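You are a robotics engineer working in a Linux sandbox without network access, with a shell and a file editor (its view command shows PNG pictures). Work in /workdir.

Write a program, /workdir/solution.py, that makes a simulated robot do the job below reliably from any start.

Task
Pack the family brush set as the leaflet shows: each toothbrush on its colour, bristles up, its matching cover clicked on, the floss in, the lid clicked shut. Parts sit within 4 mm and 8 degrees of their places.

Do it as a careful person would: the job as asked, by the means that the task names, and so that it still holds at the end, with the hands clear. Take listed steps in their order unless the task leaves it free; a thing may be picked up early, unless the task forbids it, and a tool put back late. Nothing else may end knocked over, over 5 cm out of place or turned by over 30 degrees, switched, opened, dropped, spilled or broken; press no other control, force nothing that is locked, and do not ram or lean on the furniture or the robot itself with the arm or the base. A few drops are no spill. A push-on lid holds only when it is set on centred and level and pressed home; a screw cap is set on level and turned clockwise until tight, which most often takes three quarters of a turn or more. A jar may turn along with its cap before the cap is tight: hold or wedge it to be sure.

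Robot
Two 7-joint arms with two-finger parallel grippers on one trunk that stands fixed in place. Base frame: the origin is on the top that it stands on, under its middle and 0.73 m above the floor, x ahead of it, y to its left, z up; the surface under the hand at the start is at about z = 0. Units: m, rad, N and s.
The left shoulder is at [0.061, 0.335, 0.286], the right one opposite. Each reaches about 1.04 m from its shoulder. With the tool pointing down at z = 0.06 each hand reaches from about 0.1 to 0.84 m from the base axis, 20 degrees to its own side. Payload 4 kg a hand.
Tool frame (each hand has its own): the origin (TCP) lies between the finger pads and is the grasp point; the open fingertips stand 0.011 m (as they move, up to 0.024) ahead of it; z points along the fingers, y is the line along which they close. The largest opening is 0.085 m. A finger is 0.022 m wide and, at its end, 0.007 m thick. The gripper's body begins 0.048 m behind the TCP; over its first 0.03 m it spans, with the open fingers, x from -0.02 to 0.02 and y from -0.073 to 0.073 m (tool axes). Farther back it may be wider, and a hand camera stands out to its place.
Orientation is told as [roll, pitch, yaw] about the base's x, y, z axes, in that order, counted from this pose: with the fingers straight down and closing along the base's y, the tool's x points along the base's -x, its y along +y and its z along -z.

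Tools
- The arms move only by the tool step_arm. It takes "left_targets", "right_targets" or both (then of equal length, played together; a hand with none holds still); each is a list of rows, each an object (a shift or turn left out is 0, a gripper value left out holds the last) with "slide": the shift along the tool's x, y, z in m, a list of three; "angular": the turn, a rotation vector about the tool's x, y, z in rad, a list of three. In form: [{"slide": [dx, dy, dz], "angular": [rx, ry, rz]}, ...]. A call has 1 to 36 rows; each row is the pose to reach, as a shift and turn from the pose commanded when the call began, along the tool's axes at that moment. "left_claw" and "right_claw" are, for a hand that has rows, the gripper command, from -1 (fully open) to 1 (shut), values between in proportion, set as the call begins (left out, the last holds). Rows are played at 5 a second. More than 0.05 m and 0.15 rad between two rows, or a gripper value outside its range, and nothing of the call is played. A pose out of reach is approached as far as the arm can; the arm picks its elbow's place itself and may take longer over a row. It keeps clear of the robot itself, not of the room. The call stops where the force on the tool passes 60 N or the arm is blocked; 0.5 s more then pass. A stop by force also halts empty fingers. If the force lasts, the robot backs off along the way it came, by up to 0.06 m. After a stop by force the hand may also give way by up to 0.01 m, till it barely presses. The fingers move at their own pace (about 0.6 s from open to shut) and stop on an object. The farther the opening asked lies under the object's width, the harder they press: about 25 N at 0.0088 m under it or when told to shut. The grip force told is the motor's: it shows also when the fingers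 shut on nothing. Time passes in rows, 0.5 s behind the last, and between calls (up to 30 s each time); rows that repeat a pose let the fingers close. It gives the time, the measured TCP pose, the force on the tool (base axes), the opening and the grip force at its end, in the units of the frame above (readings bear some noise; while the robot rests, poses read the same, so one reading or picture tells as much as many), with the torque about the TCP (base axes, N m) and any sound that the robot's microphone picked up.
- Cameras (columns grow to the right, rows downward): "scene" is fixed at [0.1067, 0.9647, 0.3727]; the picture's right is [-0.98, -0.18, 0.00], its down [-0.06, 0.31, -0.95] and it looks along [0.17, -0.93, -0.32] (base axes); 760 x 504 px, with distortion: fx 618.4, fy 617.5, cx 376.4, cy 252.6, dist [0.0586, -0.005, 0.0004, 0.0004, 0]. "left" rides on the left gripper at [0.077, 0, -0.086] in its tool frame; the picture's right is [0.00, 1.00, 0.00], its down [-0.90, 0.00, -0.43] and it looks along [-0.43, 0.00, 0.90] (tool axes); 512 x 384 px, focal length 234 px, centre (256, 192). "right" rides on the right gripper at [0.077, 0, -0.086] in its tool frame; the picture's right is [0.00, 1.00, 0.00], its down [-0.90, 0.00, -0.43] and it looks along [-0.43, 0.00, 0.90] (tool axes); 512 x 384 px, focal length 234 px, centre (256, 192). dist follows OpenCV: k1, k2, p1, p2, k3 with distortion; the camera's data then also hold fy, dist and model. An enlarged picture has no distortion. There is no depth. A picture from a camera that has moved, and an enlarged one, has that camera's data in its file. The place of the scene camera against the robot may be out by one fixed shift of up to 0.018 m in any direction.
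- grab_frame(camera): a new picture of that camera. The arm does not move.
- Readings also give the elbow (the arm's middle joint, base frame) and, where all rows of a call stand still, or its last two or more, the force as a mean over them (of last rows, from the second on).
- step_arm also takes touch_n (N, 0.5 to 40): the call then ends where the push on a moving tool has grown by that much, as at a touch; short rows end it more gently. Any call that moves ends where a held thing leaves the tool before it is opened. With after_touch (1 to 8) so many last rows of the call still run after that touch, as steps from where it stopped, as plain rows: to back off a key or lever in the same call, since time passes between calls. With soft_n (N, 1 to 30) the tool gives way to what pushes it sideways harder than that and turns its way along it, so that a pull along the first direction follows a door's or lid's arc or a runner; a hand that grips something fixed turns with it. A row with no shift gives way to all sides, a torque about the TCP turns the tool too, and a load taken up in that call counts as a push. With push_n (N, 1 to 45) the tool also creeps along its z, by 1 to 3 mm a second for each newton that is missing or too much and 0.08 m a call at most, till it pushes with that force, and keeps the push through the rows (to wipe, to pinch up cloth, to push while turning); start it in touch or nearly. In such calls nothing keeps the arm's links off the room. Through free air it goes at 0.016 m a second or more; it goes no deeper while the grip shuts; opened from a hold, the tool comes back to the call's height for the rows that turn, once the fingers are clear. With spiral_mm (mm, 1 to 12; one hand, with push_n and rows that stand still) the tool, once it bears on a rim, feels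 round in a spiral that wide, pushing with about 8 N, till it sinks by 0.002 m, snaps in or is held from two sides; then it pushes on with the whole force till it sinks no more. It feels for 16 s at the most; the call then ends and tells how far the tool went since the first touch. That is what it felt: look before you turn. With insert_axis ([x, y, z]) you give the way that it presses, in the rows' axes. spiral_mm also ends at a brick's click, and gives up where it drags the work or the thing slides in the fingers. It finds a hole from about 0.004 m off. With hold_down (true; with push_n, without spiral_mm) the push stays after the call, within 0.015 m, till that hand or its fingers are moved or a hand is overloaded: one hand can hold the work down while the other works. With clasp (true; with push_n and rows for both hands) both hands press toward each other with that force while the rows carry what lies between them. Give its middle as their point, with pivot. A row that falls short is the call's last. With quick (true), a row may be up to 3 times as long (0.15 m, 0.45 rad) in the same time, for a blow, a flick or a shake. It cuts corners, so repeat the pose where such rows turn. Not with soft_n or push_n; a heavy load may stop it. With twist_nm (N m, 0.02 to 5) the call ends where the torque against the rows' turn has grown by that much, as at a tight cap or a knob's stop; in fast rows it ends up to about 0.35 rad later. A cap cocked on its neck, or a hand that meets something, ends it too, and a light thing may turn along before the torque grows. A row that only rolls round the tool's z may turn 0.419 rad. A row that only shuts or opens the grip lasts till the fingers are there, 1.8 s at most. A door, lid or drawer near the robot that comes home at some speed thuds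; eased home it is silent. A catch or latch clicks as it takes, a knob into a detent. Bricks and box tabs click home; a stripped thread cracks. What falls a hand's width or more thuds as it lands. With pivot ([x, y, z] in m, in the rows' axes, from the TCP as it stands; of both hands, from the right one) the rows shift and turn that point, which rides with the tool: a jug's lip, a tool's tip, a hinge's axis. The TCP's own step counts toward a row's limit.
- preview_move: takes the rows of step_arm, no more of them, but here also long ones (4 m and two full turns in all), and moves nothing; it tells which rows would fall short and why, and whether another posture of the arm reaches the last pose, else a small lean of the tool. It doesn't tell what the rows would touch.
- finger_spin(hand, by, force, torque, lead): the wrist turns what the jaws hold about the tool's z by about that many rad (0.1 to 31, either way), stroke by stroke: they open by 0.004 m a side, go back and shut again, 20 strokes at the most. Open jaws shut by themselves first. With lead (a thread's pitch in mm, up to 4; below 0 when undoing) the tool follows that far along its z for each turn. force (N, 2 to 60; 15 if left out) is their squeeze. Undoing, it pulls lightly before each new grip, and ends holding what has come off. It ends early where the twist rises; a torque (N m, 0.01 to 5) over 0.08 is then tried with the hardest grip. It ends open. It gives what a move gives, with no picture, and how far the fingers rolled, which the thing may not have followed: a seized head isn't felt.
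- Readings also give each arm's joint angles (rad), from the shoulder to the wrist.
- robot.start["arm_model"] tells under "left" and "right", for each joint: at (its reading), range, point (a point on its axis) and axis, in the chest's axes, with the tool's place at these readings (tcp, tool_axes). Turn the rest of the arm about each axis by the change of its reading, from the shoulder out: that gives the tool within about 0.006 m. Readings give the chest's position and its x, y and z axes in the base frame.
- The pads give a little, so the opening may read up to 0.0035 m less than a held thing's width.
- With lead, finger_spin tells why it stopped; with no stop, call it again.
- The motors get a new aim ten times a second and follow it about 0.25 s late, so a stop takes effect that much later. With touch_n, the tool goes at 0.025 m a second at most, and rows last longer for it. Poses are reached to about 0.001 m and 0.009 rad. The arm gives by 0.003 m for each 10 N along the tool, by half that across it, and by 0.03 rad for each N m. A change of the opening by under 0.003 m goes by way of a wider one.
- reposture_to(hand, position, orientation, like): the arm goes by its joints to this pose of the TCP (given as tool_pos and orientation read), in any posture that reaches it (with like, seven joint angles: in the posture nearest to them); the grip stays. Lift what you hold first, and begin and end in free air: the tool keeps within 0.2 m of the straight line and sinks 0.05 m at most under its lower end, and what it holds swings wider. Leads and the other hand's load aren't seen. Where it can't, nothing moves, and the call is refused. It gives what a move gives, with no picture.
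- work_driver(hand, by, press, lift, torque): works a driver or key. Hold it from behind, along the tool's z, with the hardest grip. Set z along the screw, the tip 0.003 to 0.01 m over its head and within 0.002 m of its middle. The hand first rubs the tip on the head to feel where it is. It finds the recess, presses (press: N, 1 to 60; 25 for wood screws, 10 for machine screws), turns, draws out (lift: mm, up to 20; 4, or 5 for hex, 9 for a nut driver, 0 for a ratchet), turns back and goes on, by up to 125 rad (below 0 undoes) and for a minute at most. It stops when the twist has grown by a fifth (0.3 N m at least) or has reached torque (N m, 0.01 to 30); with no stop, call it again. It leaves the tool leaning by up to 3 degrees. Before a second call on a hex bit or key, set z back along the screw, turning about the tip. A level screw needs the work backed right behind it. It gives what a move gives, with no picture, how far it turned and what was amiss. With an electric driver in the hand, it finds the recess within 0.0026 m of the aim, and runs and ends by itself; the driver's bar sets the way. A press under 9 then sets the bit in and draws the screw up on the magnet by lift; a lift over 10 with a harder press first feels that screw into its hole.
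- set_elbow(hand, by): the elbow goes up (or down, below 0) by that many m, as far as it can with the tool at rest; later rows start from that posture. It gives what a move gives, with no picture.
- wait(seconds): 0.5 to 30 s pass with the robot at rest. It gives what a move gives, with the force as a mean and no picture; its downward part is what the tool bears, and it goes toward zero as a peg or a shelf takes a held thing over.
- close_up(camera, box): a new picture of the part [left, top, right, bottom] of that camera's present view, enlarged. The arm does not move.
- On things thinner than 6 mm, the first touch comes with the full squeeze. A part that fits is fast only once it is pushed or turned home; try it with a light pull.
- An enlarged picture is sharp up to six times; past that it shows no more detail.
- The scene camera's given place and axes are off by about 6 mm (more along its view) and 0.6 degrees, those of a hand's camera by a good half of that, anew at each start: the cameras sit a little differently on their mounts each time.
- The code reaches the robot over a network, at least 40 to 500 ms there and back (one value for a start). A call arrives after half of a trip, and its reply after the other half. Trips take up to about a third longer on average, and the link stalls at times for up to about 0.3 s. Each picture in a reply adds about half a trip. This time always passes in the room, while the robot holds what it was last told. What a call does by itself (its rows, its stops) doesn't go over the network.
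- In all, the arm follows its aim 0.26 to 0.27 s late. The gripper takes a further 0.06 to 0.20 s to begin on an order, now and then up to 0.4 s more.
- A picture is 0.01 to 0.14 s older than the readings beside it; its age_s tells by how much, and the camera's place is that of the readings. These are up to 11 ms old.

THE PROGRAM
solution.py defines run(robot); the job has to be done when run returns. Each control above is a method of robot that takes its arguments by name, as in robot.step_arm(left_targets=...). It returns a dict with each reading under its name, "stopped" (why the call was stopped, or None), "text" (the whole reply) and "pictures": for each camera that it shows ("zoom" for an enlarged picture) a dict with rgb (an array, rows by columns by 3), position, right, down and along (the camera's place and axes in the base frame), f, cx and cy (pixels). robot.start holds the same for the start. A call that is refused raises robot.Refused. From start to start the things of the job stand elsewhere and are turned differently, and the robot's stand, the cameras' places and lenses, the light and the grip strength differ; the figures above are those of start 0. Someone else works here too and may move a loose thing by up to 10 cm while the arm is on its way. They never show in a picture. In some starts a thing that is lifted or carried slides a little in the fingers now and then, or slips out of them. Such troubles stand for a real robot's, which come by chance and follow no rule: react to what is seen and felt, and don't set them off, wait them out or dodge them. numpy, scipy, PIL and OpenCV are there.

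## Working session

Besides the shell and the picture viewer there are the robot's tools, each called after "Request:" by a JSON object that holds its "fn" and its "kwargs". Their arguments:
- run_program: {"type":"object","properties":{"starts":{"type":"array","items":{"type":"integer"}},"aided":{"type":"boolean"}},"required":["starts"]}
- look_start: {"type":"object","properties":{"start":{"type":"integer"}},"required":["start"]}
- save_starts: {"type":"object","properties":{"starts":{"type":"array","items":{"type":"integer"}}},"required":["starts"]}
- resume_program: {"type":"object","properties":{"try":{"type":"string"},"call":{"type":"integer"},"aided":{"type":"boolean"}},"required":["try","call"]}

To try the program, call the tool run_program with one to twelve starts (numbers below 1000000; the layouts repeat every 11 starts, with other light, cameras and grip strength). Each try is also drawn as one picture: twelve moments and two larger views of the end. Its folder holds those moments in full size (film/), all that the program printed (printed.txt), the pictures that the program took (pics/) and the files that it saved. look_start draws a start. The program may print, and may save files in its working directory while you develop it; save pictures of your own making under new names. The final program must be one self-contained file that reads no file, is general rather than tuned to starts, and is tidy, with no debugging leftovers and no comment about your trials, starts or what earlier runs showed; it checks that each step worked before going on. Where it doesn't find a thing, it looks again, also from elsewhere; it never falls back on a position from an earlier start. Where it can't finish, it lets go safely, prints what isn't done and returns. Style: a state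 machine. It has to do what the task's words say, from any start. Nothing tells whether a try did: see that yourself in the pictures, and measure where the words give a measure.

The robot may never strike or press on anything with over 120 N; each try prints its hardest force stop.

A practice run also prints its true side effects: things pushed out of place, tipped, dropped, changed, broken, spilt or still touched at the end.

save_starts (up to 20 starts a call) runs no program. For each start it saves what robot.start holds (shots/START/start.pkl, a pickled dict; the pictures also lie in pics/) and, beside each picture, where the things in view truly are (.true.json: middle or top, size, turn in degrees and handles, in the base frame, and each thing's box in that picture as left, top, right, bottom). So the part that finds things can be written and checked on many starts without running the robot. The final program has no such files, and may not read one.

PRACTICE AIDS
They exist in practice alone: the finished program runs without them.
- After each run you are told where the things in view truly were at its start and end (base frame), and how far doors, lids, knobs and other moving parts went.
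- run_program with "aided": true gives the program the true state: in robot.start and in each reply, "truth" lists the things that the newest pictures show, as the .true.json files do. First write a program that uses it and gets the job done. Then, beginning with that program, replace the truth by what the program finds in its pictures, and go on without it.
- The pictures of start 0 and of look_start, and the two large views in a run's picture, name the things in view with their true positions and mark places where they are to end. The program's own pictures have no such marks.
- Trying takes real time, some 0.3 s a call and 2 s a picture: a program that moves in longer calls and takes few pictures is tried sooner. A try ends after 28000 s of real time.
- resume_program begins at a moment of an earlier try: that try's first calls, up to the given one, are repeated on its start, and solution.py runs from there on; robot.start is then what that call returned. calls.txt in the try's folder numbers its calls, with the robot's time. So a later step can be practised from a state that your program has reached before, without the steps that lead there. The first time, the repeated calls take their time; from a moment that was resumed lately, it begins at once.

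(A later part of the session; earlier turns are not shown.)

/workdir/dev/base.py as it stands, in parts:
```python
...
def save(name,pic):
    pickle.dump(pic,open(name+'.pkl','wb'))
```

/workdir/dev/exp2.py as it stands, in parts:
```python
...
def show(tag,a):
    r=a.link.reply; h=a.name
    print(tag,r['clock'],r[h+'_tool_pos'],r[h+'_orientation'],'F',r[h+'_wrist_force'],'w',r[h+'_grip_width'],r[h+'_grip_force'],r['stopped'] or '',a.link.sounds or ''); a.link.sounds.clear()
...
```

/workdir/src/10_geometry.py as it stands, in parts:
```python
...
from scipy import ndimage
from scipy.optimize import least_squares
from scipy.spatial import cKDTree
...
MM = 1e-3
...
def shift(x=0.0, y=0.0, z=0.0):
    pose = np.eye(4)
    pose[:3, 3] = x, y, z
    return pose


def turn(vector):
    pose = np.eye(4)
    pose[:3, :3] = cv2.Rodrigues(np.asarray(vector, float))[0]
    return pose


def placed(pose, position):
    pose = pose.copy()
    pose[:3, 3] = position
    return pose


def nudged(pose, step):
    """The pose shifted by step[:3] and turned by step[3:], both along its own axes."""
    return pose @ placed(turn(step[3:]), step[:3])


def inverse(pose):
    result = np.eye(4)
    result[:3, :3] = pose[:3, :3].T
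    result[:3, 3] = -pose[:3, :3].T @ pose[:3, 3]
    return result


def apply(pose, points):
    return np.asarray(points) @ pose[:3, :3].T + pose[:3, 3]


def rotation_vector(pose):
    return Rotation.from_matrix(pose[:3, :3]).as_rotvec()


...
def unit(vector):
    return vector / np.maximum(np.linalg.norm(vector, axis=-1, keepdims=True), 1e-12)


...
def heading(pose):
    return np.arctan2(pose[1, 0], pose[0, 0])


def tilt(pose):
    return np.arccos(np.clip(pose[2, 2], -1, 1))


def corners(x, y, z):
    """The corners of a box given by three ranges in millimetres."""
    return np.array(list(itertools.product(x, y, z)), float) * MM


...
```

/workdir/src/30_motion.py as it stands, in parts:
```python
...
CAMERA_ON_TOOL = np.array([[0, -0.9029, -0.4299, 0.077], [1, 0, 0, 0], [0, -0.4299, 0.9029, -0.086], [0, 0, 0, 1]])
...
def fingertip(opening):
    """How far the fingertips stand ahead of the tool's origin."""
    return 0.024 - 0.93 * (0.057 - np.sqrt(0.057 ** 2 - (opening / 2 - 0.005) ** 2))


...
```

```bash
cd /workdir && cat > src/15_models.py <<'E'
# ------------------------------------------------------------------------------------------- the set, as convex pieces

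COLOURS = ("orange", "green", "pink", "blue")
LANES = (-27.3, 2.7, 32.7, 62.7)
FLOOR, BOARD_TOP = 13.5, 10.2
PRINTED_UNDER, SOLID, PRINTED_ON_TOP = -1, 0, 1


@dataclass(frozen=True, eq=False)
class Piece:
    """A convex piece; the cameras look for its outline if it has a tint."""
    points: np.ndarray
    tint: str = None
    layer: int = SOLID

    def at(self, pose):
        return Piece(apply(pose, self.points), self.tint, self.layer)


def around(middle, size):
    return middle - size / 2, middle + size / 2


def oval(x, y, z):
    angles = np.linspace(0, 2 * np.pi, 12, endpoint=False)
    return np.c_[np.mean(x) + np.ptp(x) / 2 * np.cos(angles), np.mean(y) + np.ptp(y) / 2 * np.sin(angles),
                 np.full(len(angles), z)] * MM


def rounded(x, y, z, radius):
    """A box with rounded edges."""
    core = corners(*((low + radius, high - radius) for low, high in (x, y, z)))
    fan = unit(np.array(list(itertools.product((0, 1), repeat=3))[1:], float))
    return (core[:, None] + radius * MM * np.sign(core - core.mean(0))[:, None] * fan).reshape(-1, 3)


def case_shape(colours):
    pieces = [Piece(corners(x, y, (FLOOR, 28))) for x, y in (((-89, -84), (-106, 106)), ((84, 89), (-106, 106)),
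                                                             ((-89, 89), (-106, -101)), ((-89, 89), (101, 106)))]
    for lane, colour in zip(LANES, colours):
        pieces += [Piece(corners(around(lane, 22), y, (FLOOR,)), colour, PRINTED_UNDER)
                   for y in ((-94.2, -54), (-8.2, 49.9))]
        pieces += [Piece(corners(around(lane, 8), (-84, -65), (FLOOR, 20))),
                   Piece(corners(around(lane, 8), (92, 96), (FLOOR, 28)))]
        for y in ((-28, -20), (62, 70)):
            pieces += [Piece(corners(around(lane + side, 3), y, (FLOOR, 31.5))) for side in (-8, 8)]
            pieces.append(Piece(corners(around(lane, 19), y, (FLOOR, 20))))
    return pieces


BOARD = corners((-105, 175), (-400, 400), (0, BOARD_TOP))
FIXTURES = [BOARD, corners((-89, 89), (-106, 106), (BOARD_TOP, FLOOR)), corners((-78, -45), (-27, 27), (FLOOR, 19.5)),
            *(corners(around(x, 18), around(y, 18), (BOARD_TOP, 19)) for x in (-88, 88) for y in (-105, 105)),
            *(corners((-79, 109), around(y, 10), (BOARD_TOP, 23)) for y in (226, 316))]

# Along the handle: place, width, underside, top.
HANDLE = ((-62, 5.2, -5.5, -1.0), (-52, 5.6, -5.5, -0.5), (-35, 9.5, -5.5, 2.0), (-22, 12, -5.5, 3.5),
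          (-10, 12.6, -5.5, 4.0), (22, 11, -5.5, 4.0), (55, 12.2, -5.5, 4.0), (75, 9.8, -5.5, 3.0), (90.5, 7, -5.0, 1.5))


def brush_shape(colour):
    rings = [oval((low, high), around(0, width), place)[:, ::-1] for place, width, low, high in HANDLE]
    pieces = [Piece(np.r_[first, second], colour) for first, second in zip(rings, rings[1:])]
    pieces.append(Piece(rounded((-89.5, -61.5), around(0, 11), (-5.5, -1.5), 1.5), "white"))
    for number in range(5):
        tuft = corners(around(-85 + 4.58 * number, 3.4), around(0, 8.6), (-1.5, 4.5))
        pieces.append(Piece(tuft, "white" if number % 2 else colour))
    return pieces


def cover_shape(colour):
    length = around(0, 36)
    return [Piece(rounded(length, around(0, 19), (3.75, 6.75), 1.4), colour),
            Piece(corners(length, around(0, 19), (-2.25, 3.75)), colour),
            *(Piece(corners(length, around(side, 2), (-6.75, 0)), colour) for side in (-8.5, 8.5)),
            *(Piece(oval(around(x, 2.1), around(0, 2.1), 6.75), "dark", PRINTED_ON_TOP) for x in (-8, 0, 8))]


def floss_shape():
    letters = (corners((-16, -13.5), (-5, 5), (9,)), corners((-9.5, -7.5), (-5, 7), (9,)), oval((-5, 3), (-6, 3), 9))
    return [Piece(rounded(around(0, 48), around(0, 28), around(0, 18), 4), "white"),
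            *(Piece(letter, "ink", PRINTED_ON_TOP) for letter in letters)]


def lid_shape():
    """The lid is clear, so the cameras see it by its handle, whose middle is the origin of its frame."""
    return [Piece(rounded(around(0, 64), around(0, 16), around(0, 14), 3), "maroon")]


E
cat > src/20_vision.py <<'E'
# ------------------------------------------------------------------------------------------------------ vision

# For each tint: the range of hue (degrees), the range of saturation and the range of brightness.
TINTS = {"orange": ((10, 38), (0.72, 2), (75, 999)), "green": ((115, 175), (0.5, 2), (25, 999)),
         "pink": ((305, 354), (0.33, 2), (60, 999)), "blue": ((205, 260), (0.38, 2), (30, 999)),
         "white": ((-999, 999), (-1, 0.24), (105, 999)), "dark": ((-999, 999), (-1, 0.55), (-99, 62)),
         "ink": ((120, 190), (0.3, 2), (10, 130)), "maroon": ((-25, 22), (0.22, 0.8), (35, 999))}
TINT_NUMBER = {None: 0} | {tint: number + 1 for number, tint in enumerate(TINTS)}

FREE = np.array([0.02, 0.02, 0.01, 0.6, 0.6, 0.6])
LEVEL = np.array([0.02, 0.02, 0.01, 1e-4, 1e-4, 0.6])
MOUNT_ERROR = np.array([0.004, 0.004, 0.004, 0.006, 0.006, 0.006])
WIDE_SEARCH, NARROW_SEARCH = (8, 6, 4, 3, 2), (3, 2, 1.5, 1.5)


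def sample(image, pixels):
    pixels = pixels.astype(np.float32)
    return cv2.remap(image, pixels[..., 0], pixels[..., 1], cv2.INTER_LINEAR, borderMode=cv2.BORDER_REPLICATE)


def fill(image, polygon, value):
    cv2.fillConvexPoly(image, np.round(np.clip(polygon, -2e4, 2e4) * 16).astype(np.int32), value, shift=4)


def hull(pixels):
    return cv2.convexHull(pixels.astype(np.float32), returnPoints=False)[:, 0]


def finger_pieces(opening):
    inner, tip = opening / 2 / MM - 0.3, fingertip(opening) / MM + 0.7
    finger = [corners((-12, 12), (inner, inner + 8.5), (tip - 39, tip)),
              corners((-12, 12), (inner + 4, inner + 15), (tip - 39, tip - 8)),
              np.r_[corners((-19, 19), (inner, inner + 30), (tip - 50, tip - 36)), corners((-20, 20), (12, 62), (-62,))],
              corners((-22, 36), (0, 45), (-75, -62))]
    return [points * (1, side, 1) for points in finger for side in (-1, 1)]


@dataclass
class Blob:
    """A patch of one tint, as it lies on a level plane."""
    middle: np.ndarray
    yaw: float
    length: float
    width: float
    outline: np.ndarray
    whole: bool


class Picture:
    """A hand camera's picture, with what is known to hide things in it or to lie behind them."""

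    def __init__(self, shot, arm, scenery=()):
        self.arm, self.rgb = arm, shot["rgb"].astype(np.float32)
        axes = Rotation.from_matrix(np.c_[shot["right"], shot["down"], shot["along"]])
        self.nominal = placed(turn(axes.as_rotvec()), shot["position"])
        self.focal, self.centre = shot["f"], np.array([shot["cx"], shot["cy"]]) - 0.5
        self.hsv = cv2.cvtColor(cv2.GaussianBlur(self.rgb, (0, 0), 0.6), cv2.COLOR_RGB2HSV)
        self.likeness = functools.lru_cache(maxsize=None)(self.rate)
        self.tops, self.backdrop = np.zeros((2,) + self.rgb.shape[:2], np.float32)
        for piece in sorted(scenery, key=lambda piece: piece.points[:, 2].max()):
            self.draw(piece.points, piece.points[:, 2].max(), piece.tint)
        for points in finger_pieces(arm.opening):
            self.draw(apply(self.nominal @ inverse(CAMERA_ON_TOOL), points), 1.0, None)
        self.tops[[0, 1, -2, -1]] = self.tops[:, [0, 1, -2, -1]] = 1.0

    @property
    def camera(self):
        return self.nominal @ self.arm.mount

    def pixels(self, points):
        """Where points, given in the camera's frame, show."""
        return self.centre + self.focal * points[..., :2] / np.maximum(points[..., 2:], 0.005)

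    def project(self, points):
        return self.pixels(apply(inverse(self.camera), points))

    def ground(self, pixels, height):
        camera = self.camera
        rays = np.c_[(pixels - self.centre) / self.focal, np.ones(len(pixels))] @ camera[:3, :3].T
        return camera[:3, 3] + rays * (height - camera[2, 3]) / np.minimum(rays[:, 2:], -0.05)

    def draw(self, points, top, tint):
        pixels = self.project(points)
        polygon = pixels[hull(pixels)]
        fill(self.tops, polygon, float(top))
        fill(self.backdrop, polygon, TINT_NUMBER[tint])

    def rate(self, tint):
        """How much each pixel looks like the tint, from 0 to 1."""
        hue, saturation, brightness = cv2.split(self.hsv)
        middle = np.mean(TINTS[tint][0])
        values = middle + (hue - middle + 180) % 360 - 180, saturation, brightness
        margins = [np.minimum(value - low, high - value) / softness
                   for value, (low, high), softness in zip(values, TINTS[tint], (12, 0.2, 30))]
        return np.clip(0.5 + np.min(margins, 0), 0, 1).astype(np.float32)

    def blobs(self, tint, height):
        mask = (self.likeness(tint) > 0.5) & (self.tops < 1) & (self.backdrop != TINT_NUMBER[tint])
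        mask = cv2.morphologyEx(mask.astype(np.uint8), cv2.MORPH_OPEN, np.ones((2, 2), np.uint8))
        hidden = cv2.dilate(self.tops, np.ones((5, 5), np.uint8)) >= 1
        for contour in cv2.findContours(mask, cv2.RETR_EXTERNAL, cv2.CHAIN_APPROX_NONE)[0]:
            if len(contour) < 12:
                continue
            outline = self.ground(contour[:, 0], height)
            middle, sides, angle = cv2.minAreaRect((outline[:, :2] / MM).astype(np.float32))
            yield Blob(np.array([*np.multiply(middle, MM), height]), np.radians(angle + 90 * (sides[1] > sides[0])),
                       max(sides) * MM, min(sides) * MM, outline, not hidden[contour[:, 0, 1], contour[:, 0, 0]].any())

    def outline(self, shape, pose, spacing):
        """Points on the shape's visible outlines, with their outward directions in the picture and their tints."""
        view = inverse(self.camera) @ pose
        facing = view[:3, 2] @ unit(view[:3, 3]) < -0.2
        pieces = sorted((piece for piece in shape if facing or piece.layer != PRINTED_ON_TOP),
                        key=lambda piece: (piece.layer, -np.linalg.norm(apply(view, piece.points.mean(0)))))
        drawn, found = np.full(self.tops.shape, len(pieces), np.uint8), []
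        tints = np.array([TINT_NUMBER[piece.tint] for piece in pieces] + [0])
        for number, piece in enumerate(pieces):
            pixels = self.pixels(apply(view, piece.points))
            ring = hull(pixels)
            fill(drawn, pixels[ring], number)
            if piece.tint:
                following = np.roll(ring, -1)
                sides = pixels[following] - pixels[ring]
                lengths = np.linalg.norm(sides, axis=1)
                along = np.arange(spacing / 2, lengths.sum(), spacing)
                side = np.searchsorted(np.cumsum(lengths), along)
                share = ((np.cumsum(lengths)[side] - along) / lengths[side])[:, None]
                found.append(np.c_[share * piece.points[ring[side]] + (1 - share) * piece.points[following[side]],
                                   unit(sides[side])[:, ::-1] * (1, -1), np.full(len(side), number)])
        points, normals, numbers = np.split(np.concatenate(found), (3, 5), axis=1)
        numbers, pixels = numbers[:, 0].astype(int), self.pixels(apply(view, points))
        inner, outer = (tuple(np.clip(np.round(pixels + step * normals).astype(int)[:, ::-1], 0,
                                      np.subtract(drawn.shape, 1)).T) for step in (-1.0, 2.0))
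        tint, height = tints[numbers], apply(pose, points)[:, 2] + 0.003
        keep = ((drawn[inner] == numbers) & (tints[drawn[outer]] != tint)
                & ((drawn[outer] < numbers) | (drawn[outer] == len(pieces)) & (self.backdrop[outer] != tint))
                & (np.maximum(self.tops[inner], self.tops[outer]) < height))
        return points[keep], normals[keep], tint[keep]


class Edges:
    """The outline of a shape, paired with the nearest edges of the same tint in one picture."""

    def __init__(self, picture, shape, pose, reach):
        self.picture = picture
        self.pixel = max(apply(inverse(picture.camera), pose[:3, 3])[2], 0.05) / picture.focal
        points, normals, tints = picture.outline(shape, pose, max(1.2 * MM / self.pixel, 3))
        pixels = picture.project(apply(pose, points))
        steps = np.arange(-np.ceil(reach / self.pixel) - 1, np.ceil(reach / self.pixel) + 2)
        offsets = np.full(len(points), np.inf)
        for tint, number in TINT_NUMBER.items():
            if (chosen := tints == number).any():
                lines = pixels[chosen, None] + steps[:, None] * normals[chosen, None]
                profile = sample(picture.likeness(tint), lines)
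                before, after = profile[:, :-1], profile[:, 1:]
                leaves = (before > 0.5) & (after <= 0.5) & (sample(picture.tops, lines)[:, 1:] < 0.5)
                places = np.where(leaves, steps[:-1] + (before - 0.5) / np.maximum(before - after, 1e-6), np.inf)
                offsets[chosen] = places[np.arange(len(places)), np.abs(places).argmin(1)]
        found = np.isfinite(offsets)
        self.sought, self.points, self.normals = len(points), points[found], normals[found]
        self.pixels = self.sharpened(pixels[found] + offsets[found, None] * self.normals)

    def sharpened(self, pixels):
        """Moves each edge to where the colour is halfway between its two sides."""
        if not len(pixels):
            return pixels
        profile = sample(self.picture.rgb, pixels[:, None] + np.arange(-2.5, 3)[:, None] * self.normals[:, None])
        contrast = profile[:, 0] - profile[:, -1]
        inside = np.einsum("nsc,nc->ns", profile - profile[:, -1:], contrast) / ((contrast ** 2).sum(1)[:, None] + 1)
        return pixels + np.clip(np.clip(inside, 0, 1).sum(1) - 3, -1.5, 1.5)[:, None] * self.normals

    def misses(self, pose, mount=None):
        camera = self.picture.camera if mount is None else self.picture.nominal @ mount
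        pixels = self.picture.pixels(apply(inverse(camera) @ pose, self.points))
        return ((pixels - self.pixels) * self.normals).sum(1) * self.pixel


def solve(misses, step, spread, noise):
    """Robust least squares; the step is expected to be zero within its spread."""
    for _ in range(2):
        miss = misses(step)
        slopes = np.stack([(misses(step + 1e-5 * axis) - miss) / 1e-5 for axis in np.eye(len(step))], 1)
        change = np.zeros(len(step))
        for _ in range(3):
            weighted = slopes.T / (noise ** 2 + 4 * (miss + slopes @ change) ** 2)
            change = -np.linalg.solve(weighted @ slopes + np.diag(spread ** -2), weighted @ miss + step / spread ** 2)
        step = step + change
    return step


@dataclass
class Fit:
    """A pose, and how many of the outline points that were sought for it lie on an edge."""
    pose: np.ndarray
    hits: int
    sought: int

    @property
    def share(self):
        return self.hits / max(self.sought, 20)

    @property
    def merit(self):
        return self.hits - (self.sought - self.hits)


def fit(pictures, shape, guess, spread=FREE, reaches=WIDE_SEARCH + NARROW_SEARCH):
    """Moves the shape from the guess until its outlines lie on the pictures' edges."""
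    step, edges = np.zeros(6), []
    for reach in reaches:
        edges = [Edges(picture, shape, nudged(guess, step), reach * MM) for picture in pictures]
        step = solve(lambda step: np.concatenate([each.misses(nudged(guess, step)) for each in edges]),
                     step, spread, reach * MM / 2)
    pose = nudged(guess, step)
    return Fit(pose, sum(int((np.abs(each.misses(pose)) < 0.7 * MM).sum()) for each in edges),
               sum(each.sought for each in edges))


def best_fit(pictures, shape, guesses):
    """The best fit from any of the guesses; exactly level, unless the pictures speak against that."""
    rough = sorted((fit(pictures, shape, guess, FREE, WIDE_SEARCH) for guess in guesses), key=lambda each: -each.merit)
    poses = [each.pose for each in rough[:2]] + [rough[0].pose @ turn(np.pi * axis) for axis in (X, Y, Z)]
    best = max((fit(pictures, shape, pose, FREE, NARROW_SEARCH) for pose in poses), key=lambda each: each.merit)
    if tilt(best.pose) < 0.2:
        level = fit(pictures, shape, placed(turn(heading(best.pose) * Z), best.pose[:3, 3]), LEVEL, NARROW_SEARCH)
        if level.share > best.share - 0.03:
            return level
    return best


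def calibrate(pictures, shape, case):
    """The camera's true place on its mount and the case's pose, from pictures of the case; also the share of hits."""
    alone = np.array([0.01, 0.01, 0.005, 0.02, 0.02, 0.1])
    edges = [Edges(picture, shape, fit([picture], shape, case, alone, (14, 10) + WIDE_SEARCH + NARROW_SEARCH).pose, MM)
             for picture in pictures]

    def misses(step):
        return np.concatenate([each.misses(nudged(case, step[:6]), nudged(np.eye(4), step[6:])) for each in edges])

    step = np.zeros(12)
    for noise in (20, 8, 4):
        step = solve(misses, step, np.r_[0.02, 0.02, 0.001, 1e-4, 1e-4, 0.2, MOUNT_ERROR], noise * MM)
    share = (np.abs(misses(step)) < MM).sum() / max(sum(each.sought for each in edges), 1)
    return nudged(np.eye(4), step[6:]), nudged(case, step[:6]), share


def find_case(picture):
    """How well the case's pattern of patches matches in a wide picture, its pose there and the lanes' colours."""
    cell, half = 0.003, 42
    xs, ys = np.arange(-0.05, 0.75, cell), np.arange(-0.75, 0.75, cell)
    pixels = picture.project(np.stack(np.broadcast_arrays(xs, ys[:, None], FLOOR * MM), -1))
    coloured = sample(np.max([picture.likeness(colour) for colour in COLOURS], 0) * (picture.tops < 1), pixels)
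    patches = [piece.points for piece in case_shape(COLOURS) if piece.tint]
    best = (-1, None)
    for yaw in np.radians(np.arange(0, 360, 5)):
        pattern = np.zeros((2 * half + 1,) * 2, np.float32)
        for patch in patches:
            polygon = apply(turn(yaw * Z), patch)[:, :2] / cell + half
            fill(pattern, polygon[hull(polygon)], 1.0)
        match = cv2.matchTemplate(coloured, pattern - 0.3, cv2.TM_CCORR) / (0.7 * pattern.sum())
        _, score, _, (column, row) = cv2.minMaxLoc(match)
        if score > best[0]:
            best = score, shift(xs[column + half], ys[row + half]) @ turn(yaw * Z)
    spots = picture.project(apply(best[1], [[(lane * MM, y * MM, FLOOR * MM) for y in range(0, 45, 4)] for lane in LANES]))
    votes = np.array([sample(picture.likeness(colour), spots).mean(1) for colour in COLOURS])
    return *best, [COLOURS[number] for number in linear_sum_assignment(-votes.T)[1]]


E
sed -i 's/from scipy.optimize import least_squares/from scipy.optimize import linear_sum_assignment/; /cKDTree/d; /from scipy import ndimage/d' src/10_geometry.py
cat > dev/lib.py <<'E'
import glob,json,pickle,time,sys
from PIL import Image
for _f in sorted(glob.glob('/workdir/src/[1-3]*.py')): exec(compile(open(_f).read(),_f,'exec'))
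np.set_printoptions(linewidth=200,suppress=True,precision=2)
class FakeArm:
    def __init__(s,mount=None,opening=.085,name='x'): s.mount=np.eye(4) if mount is None else mount; s.opening=opening; s.name=name
def load(f):
    z=json.load(open(f.replace('.png','.json'))); z={k:(np.array(v) if isinstance(v,list) else v) for k,v in z.items()}
    z['rgb']=np.array(Image.open(f).convert('RGB')); return z
def mnt(m): return nudged(np.eye(4),np.array(m)*1e-3)
def pp(P): return f"{P[:3,3]*1e3} yaw {np.degrees(heading(P)):.1f} tilt {np.degrees(tilt(P)):.1f}"
def overlay(p,shape,pose,k=1,reach=1.5):
    im=cv2.resize(np.clip(p.rgb,0,255).astype(np.uint8),None,fx=k,fy=k,interpolation=cv2.INTER_CUBIC)
    m=cv2.resize((p.tops>=1).astype(np.uint8),None,fx=k,fy=k,interpolation=0)
    cv2.drawContours(im,cv2.findContours(m,cv2.RETR_LIST,1)[0],-1,(255,255,0),1)
    if shape is None: return im
    e=Edges(p,shape,pose,reach*MM); pts,n,t=p.outline(shape,pose,max(1.2*MM/e.pixel,3))
    f=lambda q: tuple(np.round((q+.5)*k-.5).astype(int).tolist())
    for q in p.project(apply(pose,pts)): cv2.circle(im,f(q),1,(255,0,0),-1)
    for q,r in zip(p.project(apply(pose,e.points)),e.misses(pose)): cv2.circle(im,f(q),1,(0,255,255) if abs(r)<.7*MM else (255,255,0),-1)
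    return im
def montage(ims,n,out='/tmp/m.png'):
    h=max(i.shape[0] for i in ims); w=max(i.shape[1] for i in ims)
    W=np.zeros((h*((len(ims)+n-1)//n),w*n,3),np.uint8)
    for k,i in enumerate(ims): W[h*(k//n):h*(k//n)+i.shape[0],w*(k%n):w*(k%n)+i.shape[1]]=i
    Image.fromarray(W).save(out)
E
cat > /tmp/a.py <<'E'
from lib import *
log=pickle.load(open('runs/004_start0/log.pkl','rb'))
shape=case_shape(COLOURS); case=shift(.278,.166)@turn(.03*Z)
for mode in('cam','tool'):
  for h in('right','left'):
    a=FakeArm(); pics=[];last=None
    for hh,cmd,pose,p in log:
        if hh!=h or (last is not None and np.linalg.norm(pose[0]-last)<.001): continue
        last=pose[0]; q=Picture(p,a)
        if mode=='tool':
            T=np.eye(4);T[:3,3]=pose[0];T[:3,:3]=pose[1]; q.nominal=T@CAMERA_ON_TOOL
        pics.append(q)
    t=time.time(); m,c,s=calibrate(pics,shape,case); a.mount=m
    print(mode,h,m[:3,3]*1e3,rotation_vector(m)*1e3,pp(c),s,time.time()-t)
    for q in pics:
        f=fit([q],shape,c,np.array([.01,.01,.01,1e-4,1e-4,.1]),NARROW_SEARCH); print('   ',(f.pose[:3,3]-c[:3,3])*1e3,np.degrees(heading(f.pose)).round(2),round(f.share,2),f.sought)
    if mode=='cam' and h=='right': montage([overlay(q,shape,c) for q in pics],3)
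E
./py /tmp/a.py
```

```text
cam right [-4.46  2.64  2.61] [ 0.93 -3.08 -0.87] [275.08 169.91   0.13] yaw -0.2 tilt 0.0 0.9926689122250842 0.7584304809570312
    [-0.   -0.04  0.04] -0.27 0.99 737
    [-0.06 -0.12  0.01] -0.27 1.0 738
    [ 0.11  0.02 -0.01] -0.24 0.99 734
    [-0.02  0.07 -0.02] -0.27 0.99 769
    [0.06 0.11 0.05] -0.24 0.99 756
    [-0.17  0.01 -0.03] -0.24 1.0 629
    [ 0.09 -0.05  0.04] -0.24 0.99 680
cam left [-0.89  2.61  3.95] [ 4.01 -3.3  -0.94] [274.6  170.84   0.52] yaw -0.1 tilt 0.0 0.9944852941176471 0.7245893478393555
    [ 0.05 -0.09  0.17] -0.06 0.99 746
    [-0.05  0.07  0.28] -0.09 0.99 736
    [-0.1   0.01 -0.16] -0.06 0.99 772
    [0.13 0.   0.17] -0.05 0.99 768
    [ 0.    0.02 -0.03] -0.07 1.0 642
    [ 0.03 -0.14 -0.18] -0.1 0.99 687
tool right [-4.3   2.05  2.1 ] [-3.53 -3.69 -1.47] [275.34 169.89   0.95] yaw -0.3 tilt 0.0 0.9930651872399445 0.780604362487793
    [-0.14  0.19  0.21] -0.31 0.99 736
    [0.11 0.17 0.05] -0.25 0.99 739
    [ 0.08 -0.11 -0.02] -0.23 0.99 737
    [-0.26 -0.   -0.45] -0.27 1.0 767
    [0.03 0.02 0.2 ] -0.26 0.98 757
    [ 0.24 -0.15  0.01] -0.28 1.0 628
    [-0.02 -0.05  0.3 ] -0.26 0.99 680
tool left [-0.95  2.71  3.45] [ 2.01 -2.9  -0.81] [275.47 169.83   1.13] yaw -0.0 tilt 0.0 0.9942555147058824 0.72501540184021
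    [-0.    0.35  0.3 ] 0.01 0.99 746
    [ 0.09 -0.3  -0.32] -0.14 0.99 738
    [ 0.14  0.14 -0.  ] 0.01 0.99 773
    [-0.15  0.03  0.12] -0.0 0.99 767
    [-0.01 -0.02  0.24] -0.08 1.0 642
    [-0.01 -0.21 -0.12] -0.11 0.99 687
```

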